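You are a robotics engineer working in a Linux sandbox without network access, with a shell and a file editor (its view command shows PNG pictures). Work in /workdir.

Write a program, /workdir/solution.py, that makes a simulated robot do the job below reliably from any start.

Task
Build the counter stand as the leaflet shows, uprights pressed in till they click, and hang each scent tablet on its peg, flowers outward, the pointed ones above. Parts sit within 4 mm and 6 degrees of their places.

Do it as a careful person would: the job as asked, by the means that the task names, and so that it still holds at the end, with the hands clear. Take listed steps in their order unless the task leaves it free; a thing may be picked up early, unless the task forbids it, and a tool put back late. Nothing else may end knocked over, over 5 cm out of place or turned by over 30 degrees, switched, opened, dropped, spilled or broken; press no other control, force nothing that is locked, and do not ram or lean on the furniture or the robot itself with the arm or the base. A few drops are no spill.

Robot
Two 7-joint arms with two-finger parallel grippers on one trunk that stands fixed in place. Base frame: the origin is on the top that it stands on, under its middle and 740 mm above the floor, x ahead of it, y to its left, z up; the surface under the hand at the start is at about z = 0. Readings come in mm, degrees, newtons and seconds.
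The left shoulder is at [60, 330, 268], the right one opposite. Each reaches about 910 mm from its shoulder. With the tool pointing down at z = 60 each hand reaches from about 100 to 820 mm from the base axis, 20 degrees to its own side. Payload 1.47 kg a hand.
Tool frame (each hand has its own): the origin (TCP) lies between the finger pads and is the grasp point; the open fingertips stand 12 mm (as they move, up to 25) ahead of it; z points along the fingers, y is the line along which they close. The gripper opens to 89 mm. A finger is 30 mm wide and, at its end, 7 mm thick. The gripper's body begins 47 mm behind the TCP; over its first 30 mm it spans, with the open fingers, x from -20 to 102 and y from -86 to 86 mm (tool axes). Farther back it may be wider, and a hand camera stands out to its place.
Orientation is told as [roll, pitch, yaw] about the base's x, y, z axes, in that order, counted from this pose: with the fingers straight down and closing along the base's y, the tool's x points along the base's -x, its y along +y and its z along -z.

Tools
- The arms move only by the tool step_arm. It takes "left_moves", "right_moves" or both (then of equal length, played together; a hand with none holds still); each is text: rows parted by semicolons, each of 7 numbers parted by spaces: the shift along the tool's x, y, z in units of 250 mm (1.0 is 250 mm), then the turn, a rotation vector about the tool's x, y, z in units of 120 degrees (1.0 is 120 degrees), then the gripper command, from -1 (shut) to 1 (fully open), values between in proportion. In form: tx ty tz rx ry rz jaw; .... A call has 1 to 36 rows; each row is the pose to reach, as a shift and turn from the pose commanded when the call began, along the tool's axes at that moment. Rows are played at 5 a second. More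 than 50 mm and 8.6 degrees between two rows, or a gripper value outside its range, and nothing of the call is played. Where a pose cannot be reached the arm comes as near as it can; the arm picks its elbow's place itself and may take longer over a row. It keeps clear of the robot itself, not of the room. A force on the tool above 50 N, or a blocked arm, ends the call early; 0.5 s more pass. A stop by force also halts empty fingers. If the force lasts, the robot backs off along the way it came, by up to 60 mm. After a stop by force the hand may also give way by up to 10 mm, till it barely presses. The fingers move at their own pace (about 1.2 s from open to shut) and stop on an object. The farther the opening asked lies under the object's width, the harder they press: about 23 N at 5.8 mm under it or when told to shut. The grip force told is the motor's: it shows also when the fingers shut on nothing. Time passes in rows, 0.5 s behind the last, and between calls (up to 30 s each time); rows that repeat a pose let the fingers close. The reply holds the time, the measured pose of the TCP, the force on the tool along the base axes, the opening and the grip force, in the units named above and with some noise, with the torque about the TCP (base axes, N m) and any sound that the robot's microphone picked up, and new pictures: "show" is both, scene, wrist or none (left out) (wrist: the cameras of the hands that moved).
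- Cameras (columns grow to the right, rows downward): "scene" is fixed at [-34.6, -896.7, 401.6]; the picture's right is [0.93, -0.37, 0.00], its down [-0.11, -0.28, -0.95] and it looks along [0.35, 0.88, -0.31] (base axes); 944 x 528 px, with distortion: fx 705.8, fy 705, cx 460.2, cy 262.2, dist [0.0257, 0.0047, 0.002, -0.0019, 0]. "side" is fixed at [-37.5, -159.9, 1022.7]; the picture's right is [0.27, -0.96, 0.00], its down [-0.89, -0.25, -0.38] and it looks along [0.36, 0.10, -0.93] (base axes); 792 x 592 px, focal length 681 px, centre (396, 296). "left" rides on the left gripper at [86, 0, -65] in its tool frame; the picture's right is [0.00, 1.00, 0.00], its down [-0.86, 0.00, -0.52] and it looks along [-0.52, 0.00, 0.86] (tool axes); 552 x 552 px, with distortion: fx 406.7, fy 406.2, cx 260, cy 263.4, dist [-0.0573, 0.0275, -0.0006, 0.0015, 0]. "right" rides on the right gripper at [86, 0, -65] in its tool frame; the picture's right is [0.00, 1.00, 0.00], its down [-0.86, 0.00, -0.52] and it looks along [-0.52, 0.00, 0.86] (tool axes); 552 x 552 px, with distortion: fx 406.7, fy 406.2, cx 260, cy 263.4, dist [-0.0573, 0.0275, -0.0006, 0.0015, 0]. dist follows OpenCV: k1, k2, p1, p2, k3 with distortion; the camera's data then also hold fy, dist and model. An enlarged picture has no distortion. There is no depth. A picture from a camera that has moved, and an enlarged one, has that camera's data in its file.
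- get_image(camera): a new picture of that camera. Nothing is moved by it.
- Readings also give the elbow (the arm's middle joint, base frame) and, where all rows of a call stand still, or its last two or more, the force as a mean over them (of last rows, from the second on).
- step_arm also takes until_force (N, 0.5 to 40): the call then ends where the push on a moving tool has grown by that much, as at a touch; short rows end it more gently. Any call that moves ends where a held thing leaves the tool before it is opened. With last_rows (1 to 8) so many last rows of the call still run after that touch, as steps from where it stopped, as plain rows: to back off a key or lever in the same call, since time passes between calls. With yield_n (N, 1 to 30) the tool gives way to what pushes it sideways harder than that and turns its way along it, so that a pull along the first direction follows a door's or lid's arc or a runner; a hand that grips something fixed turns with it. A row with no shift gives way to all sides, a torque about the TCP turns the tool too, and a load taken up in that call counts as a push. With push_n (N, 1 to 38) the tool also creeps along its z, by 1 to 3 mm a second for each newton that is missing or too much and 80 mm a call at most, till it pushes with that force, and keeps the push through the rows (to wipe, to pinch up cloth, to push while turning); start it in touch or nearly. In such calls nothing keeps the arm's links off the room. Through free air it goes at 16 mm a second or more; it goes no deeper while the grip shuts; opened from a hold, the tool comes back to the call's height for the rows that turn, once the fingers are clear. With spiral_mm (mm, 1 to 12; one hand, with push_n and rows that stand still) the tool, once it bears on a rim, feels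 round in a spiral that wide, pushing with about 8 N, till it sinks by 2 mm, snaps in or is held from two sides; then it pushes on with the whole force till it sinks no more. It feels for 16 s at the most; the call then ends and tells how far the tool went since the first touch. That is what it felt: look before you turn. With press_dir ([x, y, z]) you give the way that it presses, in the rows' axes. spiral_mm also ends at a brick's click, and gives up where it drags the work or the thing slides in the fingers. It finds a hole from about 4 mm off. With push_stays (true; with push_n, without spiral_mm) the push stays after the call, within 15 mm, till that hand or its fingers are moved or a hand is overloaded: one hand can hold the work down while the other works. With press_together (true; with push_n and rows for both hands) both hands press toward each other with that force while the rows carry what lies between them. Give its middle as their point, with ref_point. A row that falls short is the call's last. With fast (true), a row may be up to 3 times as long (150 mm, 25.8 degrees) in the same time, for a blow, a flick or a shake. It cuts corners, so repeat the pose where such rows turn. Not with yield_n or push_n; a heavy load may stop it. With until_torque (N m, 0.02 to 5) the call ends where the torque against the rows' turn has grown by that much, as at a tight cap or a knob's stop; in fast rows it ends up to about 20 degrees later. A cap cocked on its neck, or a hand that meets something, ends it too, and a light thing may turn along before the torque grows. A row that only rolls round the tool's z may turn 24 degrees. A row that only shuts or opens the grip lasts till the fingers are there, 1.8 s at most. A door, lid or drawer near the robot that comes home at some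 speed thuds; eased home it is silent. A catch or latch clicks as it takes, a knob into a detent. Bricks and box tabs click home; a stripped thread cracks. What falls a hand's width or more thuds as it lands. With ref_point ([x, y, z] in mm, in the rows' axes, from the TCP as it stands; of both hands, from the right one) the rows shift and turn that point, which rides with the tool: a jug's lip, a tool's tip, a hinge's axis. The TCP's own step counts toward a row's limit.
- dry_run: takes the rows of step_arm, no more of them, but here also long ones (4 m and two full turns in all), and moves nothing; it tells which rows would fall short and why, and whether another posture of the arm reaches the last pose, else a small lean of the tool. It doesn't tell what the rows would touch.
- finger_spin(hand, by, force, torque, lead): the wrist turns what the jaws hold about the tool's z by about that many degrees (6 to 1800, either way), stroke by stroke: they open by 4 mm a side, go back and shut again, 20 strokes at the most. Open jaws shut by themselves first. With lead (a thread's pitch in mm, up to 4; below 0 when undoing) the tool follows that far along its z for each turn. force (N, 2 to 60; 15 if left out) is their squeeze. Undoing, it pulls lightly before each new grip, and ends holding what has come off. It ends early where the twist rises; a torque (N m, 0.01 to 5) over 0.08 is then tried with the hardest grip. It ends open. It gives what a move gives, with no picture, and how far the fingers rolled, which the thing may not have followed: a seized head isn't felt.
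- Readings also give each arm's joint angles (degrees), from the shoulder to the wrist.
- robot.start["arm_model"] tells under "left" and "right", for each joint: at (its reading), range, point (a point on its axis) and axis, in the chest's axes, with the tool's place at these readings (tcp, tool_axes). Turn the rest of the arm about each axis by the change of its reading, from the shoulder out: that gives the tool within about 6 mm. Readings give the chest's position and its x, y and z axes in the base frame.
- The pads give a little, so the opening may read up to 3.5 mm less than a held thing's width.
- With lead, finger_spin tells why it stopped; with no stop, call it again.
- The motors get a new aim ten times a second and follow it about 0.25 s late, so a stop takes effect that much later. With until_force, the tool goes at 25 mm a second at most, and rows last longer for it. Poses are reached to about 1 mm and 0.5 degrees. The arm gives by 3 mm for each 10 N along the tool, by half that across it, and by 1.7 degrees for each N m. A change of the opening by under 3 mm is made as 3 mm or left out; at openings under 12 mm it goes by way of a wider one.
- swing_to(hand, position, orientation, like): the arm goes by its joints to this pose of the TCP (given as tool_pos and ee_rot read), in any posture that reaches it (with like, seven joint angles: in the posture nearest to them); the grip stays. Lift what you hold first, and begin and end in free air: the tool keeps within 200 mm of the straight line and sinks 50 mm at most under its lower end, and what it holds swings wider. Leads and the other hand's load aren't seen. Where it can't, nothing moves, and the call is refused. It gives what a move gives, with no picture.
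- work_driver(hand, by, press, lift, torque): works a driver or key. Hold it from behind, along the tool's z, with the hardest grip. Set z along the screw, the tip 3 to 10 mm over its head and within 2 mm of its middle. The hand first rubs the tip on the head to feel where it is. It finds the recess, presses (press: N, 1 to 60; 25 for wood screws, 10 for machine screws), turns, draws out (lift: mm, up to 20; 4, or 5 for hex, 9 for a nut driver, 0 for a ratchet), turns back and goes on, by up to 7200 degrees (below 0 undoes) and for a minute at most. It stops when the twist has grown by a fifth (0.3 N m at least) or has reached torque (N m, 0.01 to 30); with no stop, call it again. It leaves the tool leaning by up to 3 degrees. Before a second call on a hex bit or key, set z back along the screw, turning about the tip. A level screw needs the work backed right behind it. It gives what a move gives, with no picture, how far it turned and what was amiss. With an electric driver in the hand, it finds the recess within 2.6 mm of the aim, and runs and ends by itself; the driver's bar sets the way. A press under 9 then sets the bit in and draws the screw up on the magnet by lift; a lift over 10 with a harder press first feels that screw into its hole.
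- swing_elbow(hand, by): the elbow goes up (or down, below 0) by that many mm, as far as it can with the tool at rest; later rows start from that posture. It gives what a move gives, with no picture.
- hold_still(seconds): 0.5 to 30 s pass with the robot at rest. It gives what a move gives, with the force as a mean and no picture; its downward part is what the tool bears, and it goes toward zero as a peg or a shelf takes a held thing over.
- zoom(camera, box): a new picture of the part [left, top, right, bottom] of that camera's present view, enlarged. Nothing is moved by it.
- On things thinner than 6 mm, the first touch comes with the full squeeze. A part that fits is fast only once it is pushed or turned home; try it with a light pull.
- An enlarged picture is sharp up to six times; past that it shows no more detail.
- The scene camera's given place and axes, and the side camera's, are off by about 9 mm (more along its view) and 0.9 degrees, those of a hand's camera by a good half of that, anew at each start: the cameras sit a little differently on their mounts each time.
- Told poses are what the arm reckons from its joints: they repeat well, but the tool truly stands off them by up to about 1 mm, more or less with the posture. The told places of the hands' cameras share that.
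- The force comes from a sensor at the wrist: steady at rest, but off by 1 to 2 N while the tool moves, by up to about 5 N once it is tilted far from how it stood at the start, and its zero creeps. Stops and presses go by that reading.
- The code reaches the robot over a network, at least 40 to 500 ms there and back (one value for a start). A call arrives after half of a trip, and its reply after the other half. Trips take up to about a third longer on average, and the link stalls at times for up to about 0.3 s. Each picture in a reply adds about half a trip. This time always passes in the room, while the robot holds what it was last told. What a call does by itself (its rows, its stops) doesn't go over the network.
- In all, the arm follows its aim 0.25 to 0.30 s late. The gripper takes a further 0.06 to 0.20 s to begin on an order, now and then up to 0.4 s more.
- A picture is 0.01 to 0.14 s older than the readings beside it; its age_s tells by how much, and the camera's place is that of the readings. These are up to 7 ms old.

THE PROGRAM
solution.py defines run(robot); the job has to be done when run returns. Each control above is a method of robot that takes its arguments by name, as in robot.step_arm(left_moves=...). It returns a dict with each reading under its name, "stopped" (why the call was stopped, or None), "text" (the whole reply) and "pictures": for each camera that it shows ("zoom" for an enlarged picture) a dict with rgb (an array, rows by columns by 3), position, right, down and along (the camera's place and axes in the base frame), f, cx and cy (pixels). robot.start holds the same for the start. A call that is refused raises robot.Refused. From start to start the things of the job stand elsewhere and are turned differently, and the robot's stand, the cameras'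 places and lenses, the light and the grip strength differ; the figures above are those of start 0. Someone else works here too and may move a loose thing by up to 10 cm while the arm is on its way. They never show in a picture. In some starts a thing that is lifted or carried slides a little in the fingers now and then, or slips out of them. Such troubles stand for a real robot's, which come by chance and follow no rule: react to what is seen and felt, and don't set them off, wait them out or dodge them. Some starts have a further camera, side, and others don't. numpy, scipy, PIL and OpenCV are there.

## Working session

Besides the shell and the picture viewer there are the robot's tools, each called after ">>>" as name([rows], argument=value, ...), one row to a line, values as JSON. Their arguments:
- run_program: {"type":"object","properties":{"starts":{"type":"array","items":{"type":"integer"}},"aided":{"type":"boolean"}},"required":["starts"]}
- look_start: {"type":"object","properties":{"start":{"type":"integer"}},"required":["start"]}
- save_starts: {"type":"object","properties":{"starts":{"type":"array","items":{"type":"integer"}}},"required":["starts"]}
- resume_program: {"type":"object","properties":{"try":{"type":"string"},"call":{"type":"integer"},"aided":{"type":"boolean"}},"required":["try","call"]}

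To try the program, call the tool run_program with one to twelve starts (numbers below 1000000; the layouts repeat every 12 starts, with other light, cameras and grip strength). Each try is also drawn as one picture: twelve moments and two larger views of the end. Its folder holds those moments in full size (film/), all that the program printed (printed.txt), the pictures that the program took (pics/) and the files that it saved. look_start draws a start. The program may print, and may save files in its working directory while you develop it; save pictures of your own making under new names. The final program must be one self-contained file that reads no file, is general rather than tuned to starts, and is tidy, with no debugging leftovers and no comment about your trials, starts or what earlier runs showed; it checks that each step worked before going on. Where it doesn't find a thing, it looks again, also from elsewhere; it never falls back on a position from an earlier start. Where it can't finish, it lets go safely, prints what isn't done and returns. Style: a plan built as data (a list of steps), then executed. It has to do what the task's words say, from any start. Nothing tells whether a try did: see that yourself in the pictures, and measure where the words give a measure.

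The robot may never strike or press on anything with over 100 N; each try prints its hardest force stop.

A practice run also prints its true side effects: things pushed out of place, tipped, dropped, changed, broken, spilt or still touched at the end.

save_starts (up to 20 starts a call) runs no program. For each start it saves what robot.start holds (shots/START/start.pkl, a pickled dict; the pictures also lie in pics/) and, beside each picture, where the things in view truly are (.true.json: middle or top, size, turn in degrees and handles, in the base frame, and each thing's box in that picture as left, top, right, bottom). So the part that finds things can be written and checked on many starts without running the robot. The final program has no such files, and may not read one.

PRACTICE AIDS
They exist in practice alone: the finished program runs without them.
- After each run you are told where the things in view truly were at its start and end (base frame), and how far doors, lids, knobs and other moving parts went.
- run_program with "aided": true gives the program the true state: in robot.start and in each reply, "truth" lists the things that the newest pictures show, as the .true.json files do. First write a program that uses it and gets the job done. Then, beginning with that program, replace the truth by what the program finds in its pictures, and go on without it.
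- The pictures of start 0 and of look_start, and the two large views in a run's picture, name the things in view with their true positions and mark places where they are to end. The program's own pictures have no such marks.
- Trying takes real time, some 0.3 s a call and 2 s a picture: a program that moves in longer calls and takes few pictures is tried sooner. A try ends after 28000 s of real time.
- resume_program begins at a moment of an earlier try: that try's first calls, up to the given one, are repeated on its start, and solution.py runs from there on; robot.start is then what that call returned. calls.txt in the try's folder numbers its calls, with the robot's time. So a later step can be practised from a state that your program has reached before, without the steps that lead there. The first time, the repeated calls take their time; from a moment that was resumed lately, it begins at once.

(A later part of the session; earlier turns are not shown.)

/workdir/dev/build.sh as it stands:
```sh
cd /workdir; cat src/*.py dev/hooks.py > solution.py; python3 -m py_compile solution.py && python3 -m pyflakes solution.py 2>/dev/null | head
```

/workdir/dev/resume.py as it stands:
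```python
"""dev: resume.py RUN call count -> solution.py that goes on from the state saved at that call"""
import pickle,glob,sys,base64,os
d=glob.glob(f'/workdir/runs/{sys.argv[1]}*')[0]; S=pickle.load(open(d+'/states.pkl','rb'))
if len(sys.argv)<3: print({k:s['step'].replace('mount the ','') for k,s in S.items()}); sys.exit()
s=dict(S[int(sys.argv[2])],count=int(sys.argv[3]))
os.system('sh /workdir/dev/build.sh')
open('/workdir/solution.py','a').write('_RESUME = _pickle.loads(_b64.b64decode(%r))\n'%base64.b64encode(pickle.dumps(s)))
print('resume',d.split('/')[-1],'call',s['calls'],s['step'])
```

>>> run_program(starts=[180,181,182,183,184,185,186,187])

```text
start 180: the program ran to its end; ended at 1239 s after 558 calls; force stops 0; side effects: none; picture: runs/033_start180/film.png
truly, at the start (base frame, mm): marble stand base middle [354.0, -73.0, 12.0], turned -87.0 degrees; plain peg rail middle [145.0, -10.0, 11.0], turned -81.0 degrees; arched scent tablet middle [266.0, -389.0, 37.0], turned -99.0 degrees; arched scent tablet middle [171.0, -306.0, 37.0], turned -99.0 degrees; arched scent tablet middle [329.0, -330.0, 37.0], turned -99.0 degrees; arched scent tablet middle [212.0, -381.0, 37.0], turned -99.0 degrees; slotted peg rail middle [527.0, 98.0, 11.0], turned -78.0 degrees; pointed scent tablet middle [160.0, -373.0, 37.0], turned -99.0 degrees; pointed scent tablet middle [318.0, -398.0, 37.0], turned -99.0 degrees; pointed scent tablet middle [223.0, -314.0, 37.0], turned -99.0 degrees; pointed scent tablet middle [276.0, -322.0, 37.0], turned -99.0 degrees; header sign middle [214.0, 229.0, 31.0], turned -112.0 degrees; short upright middle [341.0, 262.0, 65.0], turned -93.0 degrees; short upright middle [338.0, 206.0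, 65.0], turned -93.0 degrees; tall upright middle [391.0, 259.0, 107.0], turned -93.0 degrees; tall upright middle [388.0, 203.0, 107.0], turned -93.0 degrees
truly, at the end (base frame, mm): marble stand base middle [354.0, -73.0, 12.0], turned -87.0 degrees; plain peg rail middle [329.0, -74.0, 113.0], turned -87.0 degrees; arched scent tablet middle [320.0, 19.0, 89.0], turned -87.0 degrees; arched scent tablet middle [323.0, -43.0, 89.0], turned -88.0 degrees; arched scent tablet middle [325.0, -105.0, 89.0], turned -87.0 degrees; arched scent tablet middle [329.0, -167.0, 89.0], turned -88.0 degrees; slotted peg rail middle [383.0, -71.0, 197.0], turned -87.0 degrees; pointed scent tablet middle [374.0, 22.0, 174.0], turned -87.0 degrees; pointed scent tablet middle [377.0, -40.0, 174.0], turned -88.0 degrees; pointed scent tablet middle [380.0, -102.0, 174.0], turned -87.0 degrees; pointed scent tablet middle [383.0, -164.0, 174.0], turned -87.0 degrees; header sign middle [396.0, -70.0, 224.0], turned -87.0 degrees; short upright middle [336.0, 64.0, 65.0], turned -67.0 degrees; short upright middle [349.0, -211.0, 65.0], turned -46.0 degrees; tall upright middle [390.0, 67.0, 107.0], turned -114.0 degrees; tall upright middle [403.0, -209.0, 107.0], turned -72.0 degrees
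[126] mount the right short upright: it sits otherwise than was planned for
[133] mount the right short upright: it sits otherwise than was planned for
[135] mount the right short upright: the stand may have been moved
[139]    swing off [ 70.2   1.1   0.7 107.8  -8.4  71.6 -85. ] [-15.2   0.1  15.4   0.   -0.3  -0.1   0.2]
[163] mount the plain rail: the hand was stopped on its way
[164] the plain rail has slipped from the fingers
[198] mount the slotted rail: no clear way was found for the arm
[265] mount the yellow arched tablet: it stands otherwise than was planned for
[491]    swing off [-78.7  -2.3  29.2  75.2   1.8 102.3  82. ] [-16.5  -0.6  15.4  -0.    1.1   0.2  -0.6]
[558] The stand is built and the tablets are hung.
[558] robot time 1239.2 cpu 261

start 181: the program ran to its end; ended at 959 s after 433 calls; force stops 0; side effects: none; picture: runs/033_start181/film.png
truly, at the start (base frame, mm): marble stand base middle [271.0, 79.0, 12.0], turned -113.0 degrees; plain peg rail middle [93.0, 68.0, 11.0], turned -85.0 degrees; arched scent tablet middle [397.0, -239.0, 37.0], turned -75.0 degrees; arched scent tablet middle [276.0, -202.0, 37.0], turned -75.0 degrees; arched scent tablet middle [430.0, -160.0, 37.0], turned -75.0 degrees; arched scent tablet middle [345.0, -254.0, 37.0], turned -75.0 degrees; slotted peg rail middle [462.0, 143.0, 11.0], turned -89.0 degrees; pointed scent tablet middle [293.0, -267.0, 37.0], turned -75.0 degrees; pointed scent tablet middle [448.0, -226.0, 37.0], turned -75.0 degrees; pointed scent tablet middle [327.0, -188.0, 37.0], turned -75.0 degrees; pointed scent tablet middle [379.0, -174.0, 37.0], turned -75.0 degrees; header sign middle [194.0, 337.0, 31.0], turned -58.0 degrees; short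 upright middle [326.0, 393.0, 65.0], turned -104.0 degrees; short upright middle [313.0, 339.0, 65.0], turned -104.0 degrees; tall upright middle [375.0, 381.0, 107.0], turned -104.0 degrees; tall upright middle [361.0, 327.0, 107.0], turned -104.0 degrees
truly, at the end (base frame, mm): marble stand base middle [271.0, 79.0, 12.0], turned -113.0 degrees; plain peg rail middle [248.0, 90.0, 113.0], turned -113.0 degrees; arched scent tablet middle [281.0, 177.0, 89.0], turned -113.0 degrees; arched scent tablet middle [256.0, 120.0, 89.0], turned -113.0 degrees; arched scent tablet middle [231.0, 63.0, 89.0], turned -113.0 degrees; arched scent tablet middle [207.0, 6.0, 89.0], turned -113.0 degrees; slotted peg rail middle [298.0, 68.0, 197.0], turned -113.0 degrees; pointed scent tablet middle [330.0, 156.0, 174.0], turned -114.0 degrees; pointed scent tablet middle [305.0, 99.0, 174.0], turned -113.0 degrees; pointed scent tablet middle [280.0, 42.0, 174.0], turned -113.0 degrees; pointed scent tablet middle [257.0, -15.0, 174.0], turned -113.0 degrees; header sign middle [310.0, 64.0, 224.0], turned -113.0 degrees; short upright middle [205.0, -43.0, 65.0], turned -172.0 degrees; short upright middle [315.0, 211.0, 65.0], turned -102.0 degrees; tall upright middle [255.0, -64.0, 107.0], turned 120.0 degrees; tall upright middle [365.0, 189.0, 107.0], turned -144.0 degrees
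[49]    swing off [-113.2    2.3   48.7   96.8   -0.2   82.8   29.3] [ 15.5  -0.3 -15.9  -0.2   0.4   0.1  -0.3]
[433] The stand is built and the tablets are hung.
[433] robot time 958.6 cpu 177

start 182: the program ran to its end; ended at 978 s after 452 calls; force stops 0; side effects: none; picture: runs/033_start182/film.png
truly, at the start (base frame, mm): marble stand base middle [360.0, -24.0, 12.0], turned -86.0 degrees; plain peg rail middle [157.0, 8.0, 11.0], turned -112.0 degrees; arched scent tablet middle [373.0, -340.0, 37.0], turned -80.0 degrees; arched scent tablet middle [256.0, -291.0, 37.0], turned -80.0 degrees; arched scent tablet middle [414.0, -264.0, 37.0], turned -80.0 degrees; arched scent tablet middle [320.0, -349.0, 37.0], turned -80.0 degrees; slotted peg rail middle [540.0, 192.0, 11.0], turned 80.0 degrees; pointed scent tablet middle [267.0, -358.0, 37.0], turned -80.0 degrees; pointed scent tablet middle [425.0, -331.0, 37.0], turned -80.0 degrees; pointed scent tablet middle [308.0, -282.0, 37.0], turned -80.0 degrees; pointed scent tablet middle [361.0, -273.0, 37.0], turned -80.0 degrees; header sign middle [194.0, 248.0, 31.0], turned -103.0 degrees; short upright middle [395.0, 242.0, 65.0], turned -97.0 degrees; short upright middle [388.0, 186.0, 65.0], turned -97.0 degrees; tall upright middle [445.0, 236.0, 107.0], turned -97.0 degrees; tall upright middle [438.0, 180.0, 107.0], turned -97.0 degrees
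truly, at the end (base frame, mm): marble stand base middle [360.0, -24.0, 12.0], turned -86.0 degrees; plain peg rail middle [335.0, -26.0, 113.0], turned -86.0 degrees; arched scent tablet middle [323.0, 66.0, 89.0], turned -86.0 degrees; arched scent tablet middle [328.0, 5.0, 89.0], turned -86.0 degrees; arched scent tablet middle [332.0, -57.0, 89.0], turned -86.0 degrees; arched scent tablet middle [337.0, -119.0, 89.0], turned -86.0 degrees; slotted peg rail middle [389.0, -21.0, 197.0], turned -86.0 degrees; pointed scent tablet middle [378.0, 71.0, 174.0], turned -86.0 degrees; pointed scent tablet middle [383.0, 9.0, 174.0], turned -86.0 degrees; pointed scent tablet middle [387.0, -53.0, 174.0], turned -86.0 degrees; pointed scent tablet middle [390.0, -114.0, 174.0], turned -86.0 degrees; header sign middle [402.0, -20.0, 224.0], turned -86.0 degrees; short upright middle [357.0, -162.0, 65.0], turned -138.0 degrees; short upright middle [339.0, 113.0, 65.0], turned 39.0 degrees; tall upright middle [393.0, 117.0, 107.0], turned -136.0 degrees; tall upright middle [411.0, -159.0, 107.0], turned -93.0 degrees
[222]    swing off [-111.7    2.9   49.3   98.8    2.    83.1   75.5] [ 15.   -0.6 -15.5  -0.1   1.1   0.1  -0.7]
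[271]    swing off [  4.6   0.6  20.8 107.5 -12.8  69.2 -55.6] [ 30.3  -0.  -30.6   0.    0.6  -0.1  -0.4]
[321]    swing off [-111.7    2.9   49.2   98.8    2.1   83.1   75.5] [ 16.   -0.5 -16.6  -0.2   0.9   0.1  -0.8]
[452] The stand is built and the tablets are hung.
[452] robot time 977.8 cpu 185

start 183: the program ran to its end; ended at 4213 s after 2125 calls; force stops 0; side effects: none; picture: runs/033_start183/film.png
truly, at the start (base frame, mm): marble stand base middle [414.0, -17.0, 12.0], turned -96.0 degrees; plain peg rail middle [222.0, -10.0, 11.0], turned -120.0 degrees; arched scent tablet middle [345.0, -352.0, 37.0], turned -105.0 degrees; arched scent tablet middle [260.0, -258.0, 37.0], turned -105.0 degrees; arched scent tablet middle [414.0, -300.0, 37.0], turned -105.0 degrees; arched scent tablet middle [293.0, -338.0, 37.0], turned -105.0 degrees; slotted peg rail middle [559.0, 169.0, 11.0], turned 102.0 degrees; pointed scent tablet middle [242.0, -324.0, 37.0], turned -105.0 degrees; pointed scent tablet middle [396.0, -366.0, 37.0], turned -105.0 degrees; pointed scent tablet middle [311.0, -272.0, 37.0], turned -105.0 degrees; pointed scent tablet middle [363.0, -286.0, 37.0], turned -105.0 degrees; header sign middle [276.0, 276.0, 31.0], turned -87.0 degrees; short upright middle [378.0, 277.0, 65.0], turned -100.0 degrees; short upright middle [369.0, 222.0, 65.0], turned -100.0 degrees; tall upright middle [428.0, 269.0, 107.0], turned -100.0 degrees; tall upright middle [418.0, 214.0, 107.0], turned -100.0 degrees
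truly, at the end (base frame, mm): marble stand base middle [414.0, -17.0, 12.0], turned -96.0 degrees; plain peg rail middle [390.0, -14.0, 113.0], turned 84.0 degrees; arched scent tablet middle [510.0, 390.0, 31.0], turned -90.0 degrees; arched scent tablet middle [180.0, 90.0, 31.0], turned -90.0 degrees; arched scent tablet middle [540.0, 209.0, 31.0], turned -90.0 degrees; arched scent tablet middle [471.0, 330.0, 21.0], turned -105.0 degrees; slotted peg rail middle [443.0, -19.0, 197.0], turned -96.0 degrees; pointed scent tablet middle [448.0, 73.0, 173.0], turned -96.0 degrees; pointed scent tablet middle [442.0, 12.0, 173.0], turned -96.0 degrees; pointed scent tablet middle [435.0, -50.0, 173.0], turned -96.0 degrees; pointed scent tablet middle [429.0, -111.0, 173.0], turned -96.0 degrees; header sign middle [454.0, -21.0, 224.0], turned -96.0 degrees; short upright middle [388.0, -153.0, 65.0], turned -94.0 degrees; short upright middle [416.0, 122.0, 65.0], turned -93.0 degrees; tall upright middle [442.0, -158.0, 107.0], turned -93.0 degrees; tall upright middle [470.0, 116.0, 107.0], turned -133.0 degrees
ched tablet: it sits otherwise than was planned for
[1105]    swing off [-38.3   0.6  28.1  95.7  -5.   88.1  15.3] [-18.8   0.   18.9   0.2  -0.1  -0.2   0.2]
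[1129] mount the green arched tablet: the eyelet didn't go over the peg
[1145] mount the green arched tablet: the eyelet didn't go over the peg
[1147] mount the green arched tablet: the stand may have been moved
[1168] mount the green arched tablet: the eyelet didn't go over the peg
[1184] mount the green arched tablet: the eyelet didn't go over the peg
[1217] mount the green arched tablet: the eyelet didn't go over the peg
[1251] check the lower row: the eyelet didn't go over the peg
[1267] check the lower row: the eyelet didn't go over the peg
[1301] check the lower row: the eyelet didn't go over the peg
[1342] check the lower row: the eyelet didn't go over the peg
[1358] check the lower row: the eyelet didn't go over the peg
[1397] check the lower row: the eyelet didn't go over the peg
[1438] check the lower row: the eyelet didn't go over the peg
[1478] check the lower row: the eyelet didn't go over the peg
[1513] check the lower row: the eyelet didn't go over the peg
[1548] check the lower row: the eyelet didn't go over the peg
[1583] check the lower row: the eyelet didn't go over the peg
[1618] check the lower row: the eyelet didn't go over the peg
[1768] look the stand over: the eyelet didn't go over the peg
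[1784] look the stand over: the eyelet didn't go over the peg
[1820] look the stand over: the eyelet didn't go over the peg
[1856] look the stand over: the eyelet didn't go over the peg
[1889] look the stand over: the eyelet didn't go over the peg
[1922] look the stand over: the eyelet didn't go over the peg
[1955] look the stand over: the eyelet didn't go over the peg
[1991] look the stand over: the eyelet didn't go over the peg
[2027] look the stand over: the eyelet didn't go over the peg
[2064] look the stand over: the eyelet didn't go over the peg
[2100] look the stand over: the eyelet didn't go over the peg
[2122]    swing off [  67.8   -6.9    1.4  116.   -30.8   60.3 -103.5] [-21.5 -28.6 -25.   26.9 -13.8  -8.7 -25.9]
[2122] look the stand over: a swing was stopped: stopped (left hand): the held thing left the tool; the commanded pose is now the measured one
[2123] the green arched tablet has slipped from the fingers
[2125] Not done: look the stand over. Not in place: pink arched tablet, yellow arched tablet, blue arched tablet, green arched tablet.
[2125] robot time 4213.1 cpu 413

start 184: the program ran to its end; ended at 867 s after 398 calls; force stops 0; side effects: none; picture: runs/033_start184/film.png
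truly, at the start (base frame, mm): marble stand base middle [387.0, -31.0, 12.0], turned -100.0 degrees; plain peg rail middle [255.0, -26.0, 11.0], turned -90.0 degrees; arched scent tablet middle [358.0, -334.0, 37.0], turned -93.0 degrees; arched scent tablet middle [255.0, -261.0, 37.0], turned -93.0 degrees; arched scent tablet middle [415.0, -269.0, 37.0], turned -93.0 degrees; arched scent tablet middle [304.0, -332.0, 37.0], turned -93.0 degrees; slotted peg rail middle [617.0, 161.0, 11.0], turned 72.0 degrees; pointed scent tablet middle [252.0, -329.0, 37.0], turned -93.0 degrees; pointed scent tablet middle [411.0, -337.0, 37.0], turned -93.0 degrees; pointed scent tablet middle [308.0, -264.0, 37.0], turned -93.0 degrees; pointed scent tablet middle [362.0, -266.0, 37.0], turned -93.0 degrees; header sign middle [212.0, 267.0, 31.0], turned -113.0 degrees; short upright middle [419.0, 299.0, 65.0], turned -70.0 degrees; short upright middle [439.0, 247.0, 65.0], turned -70.0 degrees; tall upright middle [466.0, 317.0, 107.0], turned -70.0 degrees; tall upright middle [486.0, 264.0, 107.0], turned -70.0 degrees
truly, at the end (base frame, mm): marble stand base middle [387.0, -31.0, 12.0], turned -100.0 degrees; plain peg rail middle [362.0, -27.0, 113.0], turned -100.0 degrees; arched scent tablet middle [374.0, 65.0, 89.0], turned -100.0 degrees; arched scent tablet middle [362.0, 5.0, 89.0], turned -100.0 degrees; arched scent tablet middle [352.0, -57.0, 89.0], turned -101.0 degrees; arched scent tablet middle [341.0, -117.0, 89.0], turned -101.0 degrees; slotted peg rail middle [415.0, -36.0, 197.0], turned -100.0 degrees; pointed scent tablet middle [428.0, 57.0, 173.0], turned -100.0 degrees; pointed scent tablet middle [416.0, -4.0, 173.0], turned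 -100.0 degrees; pointed scent tablet middle [405.0, -65.0, 173.0], turned -100.0 degrees; pointed scent tablet middle [394.0, -126.0, 173.0], turned -100.0 degrees; header sign middle [428.0, -38.0, 224.0], turned -100.0 degrees; short upright middle [350.0, -165.0, 65.0], turned -74.0 degrees; short upright middle [399.0, 107.0, 65.0], turned -97.0 degrees; tall upright middle [403.0, -174.0, 107.0], turned -122.0 degrees; tall upright middle [453.0, 97.0, 107.0], turned -74.0 degrees
[360]    swing off [ 14.9  -0.1  19.2  96.  -14.9  83.4 -48.2] [ 33.5   0.1 -33.7  -0.1   0.2   0.1  -0.2]
[397]    swing off [-103.4    1.9   48.7   94.8   -4.5   83.1   38.1] [ 16.5  -0.2 -16.7  -0.3   0.5   0.4  -0.4]
[398] The stand is built and the tablets are hung.
[398] robot time 867.1 cpu 176

start 185: the program ran to its end; ended at 1143 s after 461 calls; force stops 0; side effects: none; picture: runs/033_start185/film.png
truly, at the start (base frame, mm): marble stand base middle [367.0, -5.0, 12.0], turned -84.0 degrees; plain peg rail middle [193.0, 68.0, 11.0], turned 77.0 degrees; arched scent tablet middle [286.0, -342.0, 37.0], turned -85.0 degrees; arched scent tablet middle [174.0, -283.0, 37.0], turned -85.0 degrees; arched scent tablet middle [334.0, -270.0, 37.0], turned -85.0 degrees; arched scent tablet middle [232.0, -347.0, 37.0], turned -85.0 degrees; slotted peg rail middle [482.0, -20.0, 11.0], turned -90.0 degrees; pointed scent tablet middle [180.0, -351.0, 37.0], turned -85.0 degrees; pointed scent tablet middle [339.0, -338.0, 37.0], turned -85.0 degrees; pointed scent tablet middle [227.0, -279.0, 37.0], turned -85.0 degrees; pointed scent tablet middle [281.0, -274.0, 37.0], turned -85.0 degrees; header sign middle [290.0, 265.0, 31.0], turned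 -86.0 degrees; short upright middle [374.0, 276.0, 65.0], turned -82.0 degrees; short upright middle [382.0, 220.0, 65.0], turned -82.0 degrees; tall upright middle [424.0, 282.0, 107.0], turned -82.0 degrees; tall upright middle [431.0, 227.0, 107.0], turned -82.0 degrees
truly, at the end (base frame, mm): marble stand base middle [367.0, -5.0, 12.0], turned -84.0 degrees; plain peg rail middle [342.0, -8.0, 113.0], turned -84.0 degrees; arched scent tablet middle [327.0, 83.0, 89.0], turned -83.0 degrees; arched scent tablet middle [334.0, 22.0, 89.0], turned -84.0 degrees; arched scent tablet middle [340.0, -40.0, 89.0], turned -84.0 degrees; arched scent tablet middle [348.0, -101.0, 89.0], turned -84.0 degrees; slotted peg rail middle [396.0, -2.0, 197.0], turned -84.0 degrees; pointed scent tablet middle [382.0, 90.0, 173.0], turned -84.0 degrees; pointed scent tablet middle [388.0, 28.0, 173.0], turned -83.0 degrees; pointed scent tablet middle [396.0, -33.0, 173.0], turned -84.0 degrees; pointed scent tablet middle [402.0, -95.0, 173.0], turned -84.0 degrees; header sign middle [408.0, 0.0, 224.0], turned -84.0 degrees; short upright middle [341.0, 131.0, 65.0], turned -113.0 degrees; short upright middle [370.0, -144.0, 65.0], turned -83.0 degrees; tall upright middle [424.0, -138.0, 107.0], turned -124.0 degrees; tall upright middle [394.0, 136.0, 107.0], turned -48.0 degrees
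[434] mount the header sign: it sits otherwise than was planned for
[461] The stand is built and the tablets are hung.
[461] robot time 1142.3 cpu 198

start 186: the program ran to its end; ended at 1120 s after 513 calls; force stops 0; side effects: none; picture: runs/033_start186/film.png
truly, at the start (base frame, mm): marble stand base middle [324.0, -136.0, 12.0], turned -83.0 degrees; plain peg rail middle [155.0, 3.0, 11.0], turned 74.0 degrees; arched scent tablet middle [281.0, -450.0, 37.0], turned -97.0 degrees; arched scent tablet middle [182.0, -370.0, 37.0], turned -97.0 degrees; arched scent tablet middle [341.0, -388.0, 37.0], turned -97.0 degrees; arched scent tablet middle [227.0, -443.0, 37.0], turned -97.0 degrees; slotted peg rail middle [477.0, -115.0, 11.0], turned -92.0 degrees; pointed scent tablet middle [175.0, -437.0, 37.0], turned -97.0 degrees; pointed scent tablet middle [334.0, -456.0, 37.0], turned -97.0 degrees; pointed scent tablet middle [235.0, -376.0, 37.0], turned -97.0 degrees; pointed scent tablet middle [289.0, -382.0, 37.0], turned -97.0 degrees; header sign middle [285.0, 128.0, 31.0], turned -79.0 degrees; short upright middle [411.0, 171.0, 65.0], turned -81.0 degrees; short upright middle [420.0, 116.0, 65.0], turned -81.0 degrees; tall upright middle [460.0, 179.0, 107.0], turned -81.0 degrees; tall upright middle [469.0, 124.0, 107.0], turned -81.0 degrees
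truly, at the end (base frame, mm): marble stand base middle [324.0, -136.0, 12.0], turned -83.0 degrees; plain peg rail middle [299.0, -138.0, 113.0], turned -83.0 degrees; arched scent tablet middle [284.0, -47.0, 89.0], turned -82.0 degrees; arched scent tablet middle [290.0, -109.0, 89.0], turned -83.0 degrees; arched scent tablet middle [298.0, -170.0, 89.0], turned -82.0 degrees; arched scent tablet middle [306.0, -231.0, 89.0], turned -83.0 degrees; slotted peg rail middle [352.0, -131.0, 197.0], turned -83.0 degrees; pointed scent tablet middle [336.0, -40.0, 173.0], turned -83.0 degrees; pointed scent tablet middle [344.0, -101.0, 173.0], turned -83.0 degrees; pointed scent tablet middle [353.0, -163.0, 173.0], turned -83.0 degrees; pointed scent tablet middle [359.0, -224.0, 173.0], turned -82.0 degrees; header sign middle [365.0, -129.0, 224.0], turned -83.0 degrees; short upright middle [329.0, -274.0, 65.0], turned -84.0 degrees; short upright middle [294.0, 0.0, 65.0], turned -31.0 degrees; tall upright middle [383.0, -267.0, 107.0], turned -38.0 degrees; tall upright middle [348.0, 7.0, 107.0], turned -20.0 degrees
[3]    swing off [-118.2    2.    31.4   92.5   -0.3   87.    95.7] [ 17.2  -0.  -17.8  -0.4   0.7   0.3  -0.4]
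[181]    swing off [ 37.5   5.7   0.1 114.6  -0.   59.7 -97.4] [-19.7 -14.    1.3  12.6   0.3   1.5  72.5]
[181] mount the pink arched tablet: a swing was stopped: stopped (right hand): the held thing left the tool; the commanded pose is now the measured one
[182] the pink arched tablet has slipped from the fingers
[513] The stand is built and the tablets are hung.
[513] robot time 1120.0 cpu 244

start 187: the program ran to its end; ended at 954 s after 403 calls; force stops 0; side effects: none; picture: runs/033_start187/film.png
truly, at the start (base frame, mm): marble stand base middle [371.0, -18.0, 12.0], turned -86.0 degrees; plain peg rail middle [208.0, -36.0, 11.0], turned -87.0 degrees; arched scent tablet middle [444.0, -351.0, 37.0], turned -53.0 degrees; arched scent tablet middle [317.0, -361.0, 37.0], turned -53.0 degrees; arched scent tablet middle [446.0, -265.0, 37.0], turned -53.0 degrees; arched scent tablet middle [401.0, -383.0, 37.0], turned -53.0 degrees; slotted peg rail middle [493.0, -46.0, 11.0], turned -90.0 degrees; pointed scent tablet middle [358.0, -415.0, 37.0], turned -53.0 degrees; pointed scent tablet middle [486.0, -319.0, 37.0], turned -53.0 degrees; pointed scent tablet middle [360.0, -329.0, 37.0], turned -53.0 degrees; pointed scent tablet middle [403.0, -297.0, 37.0], turned -53.0 degrees; header sign middle [269.0, 267.0, 31.0], turned -95.0 degrees; short upright middle [436.0, 280.0, 65.0], turned -108.0 degrees; short upright middle [419.0, 226.0, 65.0], turned -108.0 degrees; tall upright middle [484.0, 264.0, 107.0], turned -108.0 degrees; tall upright middle [466.0, 211.0, 107.0], turned -108.0 degrees
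truly, at the end (base frame, mm): marble stand base middle [371.0, -18.0, 12.0], turned -86.0 degrees; plain peg rail middle [346.0, -20.0, 113.0], turned -86.0 degrees; arched scent tablet middle [336.0, 73.0, 89.0], turned -86.0 degrees; arched scent tablet middle [339.0, 11.0, 89.0], turned -86.0 degrees; arched scent tablet middle [344.0, -51.0, 89.0], turned -86.0 degrees; arched scent tablet middle [348.0, -113.0, 89.0], turned -86.0 degrees; slotted peg rail middle [400.0, -15.0, 197.0], turned -86.0 degrees; pointed scent tablet middle [390.0, 77.0, 174.0], turned -86.0 degrees; pointed scent tablet middle [394.0, 16.0, 174.0], turned -86.0 degrees; pointed scent tablet middle [398.0, -46.0, 174.0], turned -86.0 degrees; pointed scent tablet middle [402.0, -108.0, 174.0], turned -86.0 degrees; header sign middle [412.0, -14.0, 224.0], turned -86.0 degrees; short upright middle [350.0, 119.0, 65.0], turned -118.0 degrees; short upright middle [368.0, -156.0, 65.0], turned -141.0 degrees; tall upright middle [422.0, -153.0, 107.0], turned -131.0 degrees; tall upright middle [404.0, 123.0, 107.0], turned -134.0 degrees
[403] The stand is built and the tablets are hung.
[403] robot time 953.9 cpu 176
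```

```bash
cd /workdir; export OMP_NUM_THREADS=1; head -30 runs/033_start183/printed.txt; cat dev/calls.py; python3 dev/resume.py 033_start183 | cut -c1-900
```

```text
[20]    swing off [ 56.9   2.9  -0.1 102.6  -5.1  75.1 -81.9] [-17.6   0.3  18.2  -0.2  -1.2   0.3   0.7]
[149]    swing off [ 45.6   1.3  -0.3 104.3   0.   74.4 129.5] [ 15.2 -13.4   3.1  34.7   0.6 -21.2  -6.7]
[149] mount the plain rail: a swing was stopped: stopped (left hand): the held thing left the tool; the commanded pose is now the measured one
[150] the plain rail has slipped from the fingers
[167] mount the plain rail: the hand was stopped on its way
[168] the plain rail has slipped from the fingers
[183] mount the plain rail: it stands otherwise than was planned for
[210] mount the plain rail: the plain rail is 7.4 mm and 0.5 degrees off
[229] mount the plain rail: the plain rail is 5.6 mm and 0.3 degrees off
[250] mount the plain rail: it sits otherwise than was planned for
[308] mount the pink arched tablet: the eyelet didn't go over the peg
[324] mount the pink arched tablet: the eyelet didn't go over the peg
[357] mount the pink arched tablet: the eyelet didn't go over the peg
[373] mount the pink arched tablet: the eyelet didn't go over the peg
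[375] mount the pink arched tablet: the stand may have been moved
[397] mount the pink arched tablet: the eyelet didn't go over the peg
[413] mount the pink arched tablet: the eyelet didn't go over the peg
[426]    swing off [-101.     2.1   49.2   99.8   -3.2   80.    43.2] [ 15.5  -0.5 -16.1   0.    1.    0.   -0.6]
[453] mount the pink arched tablet: the eyelet didn't go over the peg
[469] mount the pink arched tablet: the eyelet didn't go over the peg
[502] mount the pink arched tablet: the eyelet didn't go over the peg
[518] mount the pink arched tablet: the eyelet didn't go over the peg
[520] mount the pink arched tablet: the stand may have been moved
[530] mount the yellow arched tablet: it sits otherwise than was planned for
[563] mount the yellow arched tablet: the eyelet didn't go over the peg
[579] mount the yellow arched tablet: the eyelet didn't go over the peg
[581] mount the yellow arched tablet: the stand may have been moved
[585]    swing off [147.3 -28.1 -63.5 124.9 -46.   77.8 -66.6] [-38.3  23.4   9.8 -15.1  42.4  10.1  68.2]
[585] mount the yellow arched tablet: a swing was stopped: stopped (left hand): the held thing left the tool; the commanded pose is now the measured one
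[586] the yellow arched tablet has slipped from the fingers
from lib import *
def show(L,a,b):
    for i in range(a,min(b+1,len(L))):
        n,kw,r=L[i]
        h=kw.get('hand') or ('left' if 'left_moves' in kw else 'right')
        opt={k:v for k,v in kw.items() if k not in('hand','left_moves','right_moves','position','orientation','like','press_dir')}
        s='%d %s %s %s'%(i,n[:5],h[0],opt or '')
        if n=='swing_to': s+=' to %s %s like %s'%tuple(np.round(kw[k]).astype(int) for k in('position','orientation','like'))
        else: rows=kw[h+'_moves'].split(';'); s+=' %d rows to %s'%(len(rows),(np.array(rows[-1].split(),float)*(250,250,250,120,120,120,1)).round(1))
        if isinstance(r,str): print(s,'REFUSED',r[:150]); continue
        s+=' -> %s %s w%.1f F%s'%(np.array(r[h+'_tool_pos']),np.round(r[h+'_ee_rot']).astype(int),r[h+'_grip_width'],np.round(r[h+'_contact_force']).astype(int))
        if n=='swing_to': s+=' q%s'%np.round(r[h+'_joint angles']).astype(int)
        print(s,r.get('heard') or '',(r['stopped'] or '')[:90])
if __name__=='__main__':
    L=pickle.load(open(glob.glob(f'/workdir/runs/{sys.argv[1]}*/log.pkl')[0],'rb'))
    for a in sys.argv[2:]: show(L,*map(int,a.split('-')))
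{0: 'lift the hands', 2: 'calibrate the left camera', 21: 'calibrate the right camera', 43: 'find the parts', 47: 'left tall upright', 69: 'right tall upright', 96: 'left short upright', 117: 'right short upright', 139: 'plain rail', 149: 'plain rail', 167: 'plain rail', 183: 'plain rail', 210: 'plain rail', 229: 'plain rail', 250: 'plain rail', 264: 'slotted rail', 284: 'pink arched tablet', 308: 'pink arched tablet', 324: 'pink arched tablet', 357: 'pink arched tablet', 373: 'pink arched tablet', 375: 'pink arched tablet', 397: 'pink arched tablet', 413: 'pink arched tablet', 453: 'pink arched tablet', 469: 'pink arched tablet', 502: 'pink arched tablet', 518: 'pink arched tablet', 520: 'yellow arched tablet', 530: 'yellow arched tablet', 563: 'yellow arched tablet', 579: 'yellow arched tablet', 581: 'yellow arched tablet', 585: 'yellow arched tablet', 632: 'yellow arched tablet', 648:
```

```bash
cd /workdir && cat src/02_shapes.py | sed -n 60,200p; cat src/04_search.py
```

```text
            if not top_only:
                self.line(pose, (*a, low), (*b, low), -Z, side, self.SHARP)
                kind = self.SHARP if angle_between(side, before) > 32 else self.SMOOTH
                self.line(pose, (*a, low), (*a, high), before, side, kind)
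        return self

    def opening(self, outline, z, pose=np.eye(4)):
        """The rim of a hole or mark in a face that looks along the pose's z."""
        for a, b in zip(outline, np.roll(outline, -1, 0)):
            self.line(pose, (*a, z), (*b, z), Z, np.cross(Z, (*(b - a), 0)), self.MARK)
        return self

    def lathe(self, profile, pose=np.eye(4), tinted=True, facets=24):
        """A turned part; the profile lists radius and height from the foot up."""
        def out(k, normal):
            a = 2 * np.pi * k / facets
            return np.array([normal[0] * np.cos(a), normal[0] * np.sin(a), normal[1]])
        profile = np.array(profile, float)
        normals = [unit((b[1] - a[1], a[0] - b[0])) for a, b in zip(profile, profile[1:])]
        for k, (i, normal) in itertools.product(range(facets), enumerate(normals)):
            if normal[0] > 0.1:
                self.line(pose, out(k, profile[i]), out(k, profile[i + 1]),
                          out(k - 0.5, normal), out(k + 0.5, normal), self.SMOOTH, tinted)
            below = normals[i - 1]
            if i and below[0] * normal[1] - below[1] * normal[0] > 0:
                kind = self.SHARP if below @ normal < 0.5 else self.SMOOTH
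                self.line(pose, out(k, profile[i]), out(k + 1, profile[i]),
                          out(k + 0.5, below), out(k + 0.5, normal), kind, tinted)
        return self


FACING_FRONT = turn(90 * X)   # an outline's y becomes z, and its face looks along -y


def slab_shape(length, width, height, corner, colour, top_only=False):
    solid = Solids.box((-length / 2, -width / 2, 0), (length / 2, width / 2, height))
    shape = Shape([solid], colour, (0, 0, height / 2))
    return shape.prism(oblong(length, width, corner), 0, height, top_only=top_only)


def base_shape():
    shape = slab_shape(310, 120, BASE_TOP, 5, "white", top_only=True)
    for x, y in itertools.product((-SOCKET_X, SOCKET_X), ROW_Y.values()):
        shape.opening(circle(5.6, x, y), BASE_TOP)
    return shape


@functools.cache
def upright_shape(length):
    neck = length - TOP_TENON
    solids = [Solids.rod((0, 0, 5), (0, 0, 20), 5), Solids.rod((0, 0, 22), (0, 0, neck - 6), 8),
              Solids.rod((0, 0, neck - 4), (0, 0, length - 4), 4)]
    return Shape(solids, "brown", (0, 0, length / 2)).lathe(
        [(0, 0), (3.5, 0), (5, 2), (5, FOOT_TENON), (8, FOOT_TENON), (8, neck), (4, neck),
         (4, length - 4), (2, length), (0, length)])


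@functools.cache
def rail_shape(slotted):
    shape = slab_shape(300, RAIL_WIDTH, RAIL_HEIGHT, 2, "brown" if slotted else "wood")
    for x in (-SOCKET_X, SOCKET_X):
        shape.opening(circle(4.5, x), RAIL_HEIGHT).opening(circle(4.5, x), 0, turn(180 * X))
    for x in PEG_XS:
        shape.lathe([(2.5, 9), (2.5, 29.3), (3.4, 31), (3.3, 32.6), (1.7, PEG_TIP - 0.3), (0, PEG_TIP)],
                    move_by(x, 0, PEG_Z) @ FACING_FRONT, tinted=False, facets=16)
        peg = Solids.rod((x, -9, PEG_Z), (x, 3 - PEG_TIP, PEG_Z), 3)
        shape.solids = Solids.join([shape.solids, peg])
    return shape.opening(oblong(123.2, 8.6), RAIL_HEIGHT) if slotted else shape


@functools.cache
def tablet_shape(pointed, colour):
    top = ([(21, 39), (3, 62), (-3, 62), (-21, 39)] if pointed
           else circle(21, 0, 41, 0, 180, 13))
    shoulder = 10 if pointed else 16
    solids = [Solids.box((-21, -5, 0), (21, 5, 41 if pointed else 47)),
              Solids.box((-shoulder, -5, 39), (shoulder, 5, 53 if pointed else 55)),
              Solids.box((-5, -5, 50), (5, 5, 61))]
    shape = Shape(solids, colour, (0, 0, TABLET_HEIGHT / 2))
    shape.prism(np.vstack([[(-21, 0), (21, 0)], top]), -5, 5, FACING_FRONT)
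    shape.opening(circle(7.5, 0, EYELET_Z), 5.2, FACING_FRONT)
    shape.opening(circle(5.5, 0, EYELET_Z), 5.2, FACING_FRONT)
    return shape.opening(circle(5.5, 0, EYELET_Z), 5, turn(180 * Z) @ FACING_FRONT)


def sign_shape():
    return slab_shape(120, 6, SIGN_HEIGHT, 0, "forest")


def leaflet_shape():
    lean = move_by(0, 0, 4) @ turn(-30 * X)
    board = Solids.box((-210, 0, 0), (210, 30, 300)).at(lean)
    shape = Shape([board], "white", carry(lean, 150 * Z))
    return shape.prism(oblong(420, 300) + (0, 150), -2, 0, lean @ FACING_FRONT, top_only=True)


# ---------------------------------------------------------------- the hand

CAMERA_MOUNT = frame((86, 0, -65), Y, (-0.5175, 0, 0.8557))
FULL_OPENING = 88.7


def fingertip(width):
    """How far the fingertips stand ahead of the TCP at this opening."""
    return np.sqrt(55 ** 2 - (width / 2 - 9) ** 2) - 29.7


def finger_solids(width):
    tip, solids = fingertip(width), []
    for side in (-1, 1):
        y = side * width / 2
        knuckle, elbow = (0, y + side * 10, tip - 43), (0, y + side * 43, tip - 69 - width / 9)
        solids += [Solids.box((-15.5, y, tip - 14), (15.5, y + side * 7, tip)),
                   Solids.box((-15.5, y, tip - 42), (15.5, y + side * 13.5, tip - 11)),
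                   Solids.rod(knuckle + 7 * X, knuckle - 7 * X, 7.5),
                   Solids.rod(knuckle, elbow, 8), Solids.rod(elbow, (0, side * 48, -72 - width / 6), 8)]
        solids += [Solids.rod(knuckle + x * X, (x, side * 20, -60), 7) for x in (-7, 7)]
    return Solids.join(solids)


def fingertips_shape():
    """The outline of the fully open fingertips as the hand's camera sees it, in the tool's axes."""
    shape = Shape([], "white", (0, 0, 0))
    for side in (-1, 1):
        pad, back = 44.4 * side, 51.7 * side
        for a, b, seen, unseen in (((-12, pad, 9.9), (10, pad, 9.9), -side * Y, Z),
                                   ((-14.7, pad, -6), (-14.7, pad, 7), -side * Y, -X),
                                   ((15, 46 * side, 9.5), (15, 50.5 * side, 9.5), X, Z),
                                   ((15, back, -4), (15, back, 8.5), X, side * Y)):
            shape.line(np.eye(4), a, b, seen, unseen, Shape.SHARP, tinted=False)
    return shape


HAND_BODY = Solids.join([
    Solids.box((-23, -53, -75), (29, 53, -47), 9), Solids.box((-30, -53, -115), (33, 53, -62), 16),
    Solids.box((-36, -50, -155), (36, 50, -100), 24), Solids.rod((0, 0, -150), (0, 0, -255), 39),
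    Solids.box((-59, -22, -120), (-33, 22, -81), 7),
    Solids.rod((40, 0, -120), (85, 0, -93), 7), Solids.box((74, -15, -100), (112, 15, -64), 10)])


# ---------------------------------------------------------------- searching the table

class Atlas:
    """Several views laid over one another, on level planes above a part of the table."""
    CELL = 3.0

    def __init__(self, views, low, high):
        self.views, self.low = views, np.array(low, float)
        axes = (np.arange(a, b, self.CELL) for a, b in zip(low, high))
        self.grid = np.dstack(np.meshgrid(*axes, indexing="ij"))
        self.levels = {}

    def level(self, z):
        """At this height: each colour's mean likeness, and the edges as doubled-angle vectors."""
        if z not in self.levels:
            points = np.dstack([self.grid, np.full(self.grid.shape[:2], z)])
            sums, count = dict.fromkeys([*COLOURS, "edges"], 0), 0.6
            for view in (view for view in self.views if view.eye[2] > z + 60):
                pixels = view.project(points)
                seen = view.sample(view.unmasked(), pixels) * view.inside(pixels)
                flat = view.sample(view.smooth, pixels)
                slope = cv2.Sobel(flat, cv2.CV_32F, 0, 1) + 1j * cv2.Sobel(flat, cv2.CV_32F, 1, 0)
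                edges = (slope ** 2).sum(-1) / (8 * flat.mean(-1) + 480) ** 2
                sums["edges"] += seen * edges / (np.abs(edges) + 0.03 ** 2)
                for name in COLOURS:
                    sums[name] += seen * view.sample(view.likeness(name), pixels)
                count = count + seen
            self.levels[z] = {name: total / count * np.ones(points.shape[:2], np.float32)
                              for name, total in sums.items()}
        return self.levels[z]

    def template(self, shape, rest):
        """What to expect of the shape at rest: (x, y, height, map, weight) for each probe."""
        def some(rows, count):
            return rows[np.linspace(0, len(rows) - 1, min(count, len(rows))).astype(int)]
        balls = carry_balls(rest, shape.balls[shape.balls[:, 3] > 0.9 * shape.balls[:, 3].max()])
        inside = some(balls[np.random.default_rng(0).permutation(len(balls))], 24)
        probes = [(x, y, 20 * round(z / 20) or 6, shape.colour, 1 / len(inside)) for x, y, z, _ in inside]
        if shape.colour != "wood":
            low, high = balls[:, :3].min(0), balls[:, :3].max(0)
            ring = oblong(*(high - low)[:2] + 2 * balls[0, 3] + 16) + (low + high)[:2] / 2
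            ring = np.linspace(ring, np.roll(ring, 1, 0), 4, endpoint=False).reshape(-1, 2)
            probes += [(x, y, 20 * round((low + high)[2] / 40) or 6, shape.colour, -0.6 / 16) for x, y in ring]
        points = carry(rest, shape.vectors[:, 0])
        tangents, first, second = (shape.vectors[:, 1:] @ rest[:3, :3].T).transpose(1, 0, 2)
        upper = (np.abs(tangents[:, 2]) < 0.05) & (np.maximum(first[:, 2], second[:, 2]) > 0.45)
        upper = some(np.flatnonzero(upper & (shape.kinds != Shape.SMOOTH)), 60)
        if len(upper) == 60:
            probes += [(x, y, 4 * round(z / 4), "edges", -complex(tx, -ty) ** 2 / 60)
                       for (x, y, z), (tx, ty, _) in zip(points[upper], tangents[upper])]
        return probes

    def scan(self, shape, rest, count):
        """The likeliest poses of the shape, as it rests, with its front on the robot's side."""
        probes = self.template(shape, rest)
        reach = max(np.hypot(x, y) for x, y, *_ in probes)
        pad, (rows, columns) = int(reach / self.CELL) + 2, self.grid.shape[:2]
        maps = {(z, name): np.pad(self.level(z)[name], pad) for _, _, z, name, _ in probes}
        yaws = np.linspace(0, -180, int(np.pi * reach / 5) + 1, endpoint=False)
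        best, best_yaw = np.full((rows, columns), -9.0), np.zeros((rows, columns))
        for yaw in yaws:
            spin, total = np.exp(1j * np.radians(yaw)), np.zeros((rows, columns), np.float32)
            for x, y, z, name, weight in probes:
                at = complex(x, y) * spin / self.CELL
                i, j = pad + round(at.real), pad + round(at.imag)
                values = maps[z, name][i:i + rows, j:j + columns]
                total += (values * complex(weight / spin ** 2)).real if name == "edges" else values * weight
            best_yaw[total > best], best = yaw, np.maximum(best, total)
        for _ in range(count):
            i, j = np.unravel_index(best.argmax(), best.shape)
            if best[i, j] < 0.2:
                break
            pose = placed(*self.grid[i, j], 0, best_yaw[i, j])
            yield pose @ rest
            apart = np.abs((self.grid - self.grid[i, j]) @ pose[:2, :2])
            best[(apart < np.maximum(np.abs([probe[:2] for probe in probes]).max(0), 24)).all(-1)] = -9


def best_views(shape, pose, views, others, count):
    """The views that show the most of the shape, from different sides."""
    seen = [visible_edges(shape, pose, view, others) for view in views]
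    worth = {edges.view: edges.share ** 2 * edges.scale for edges in seen if len(edges.pixels) >= 8}
    centre, chosen = carry(pose, shape.centre), []
    while worth and len(chosen) < count:
        chosen.append(max(worth, key=worth.get))
        del worth[chosen[-1]]
        for view in worth:
            worth[view] *= 0.4 + 0.6 * ramp(angle_between(view.eye - centre, chosen[-1].eye - centre), 0, 30)
    return chosen
```

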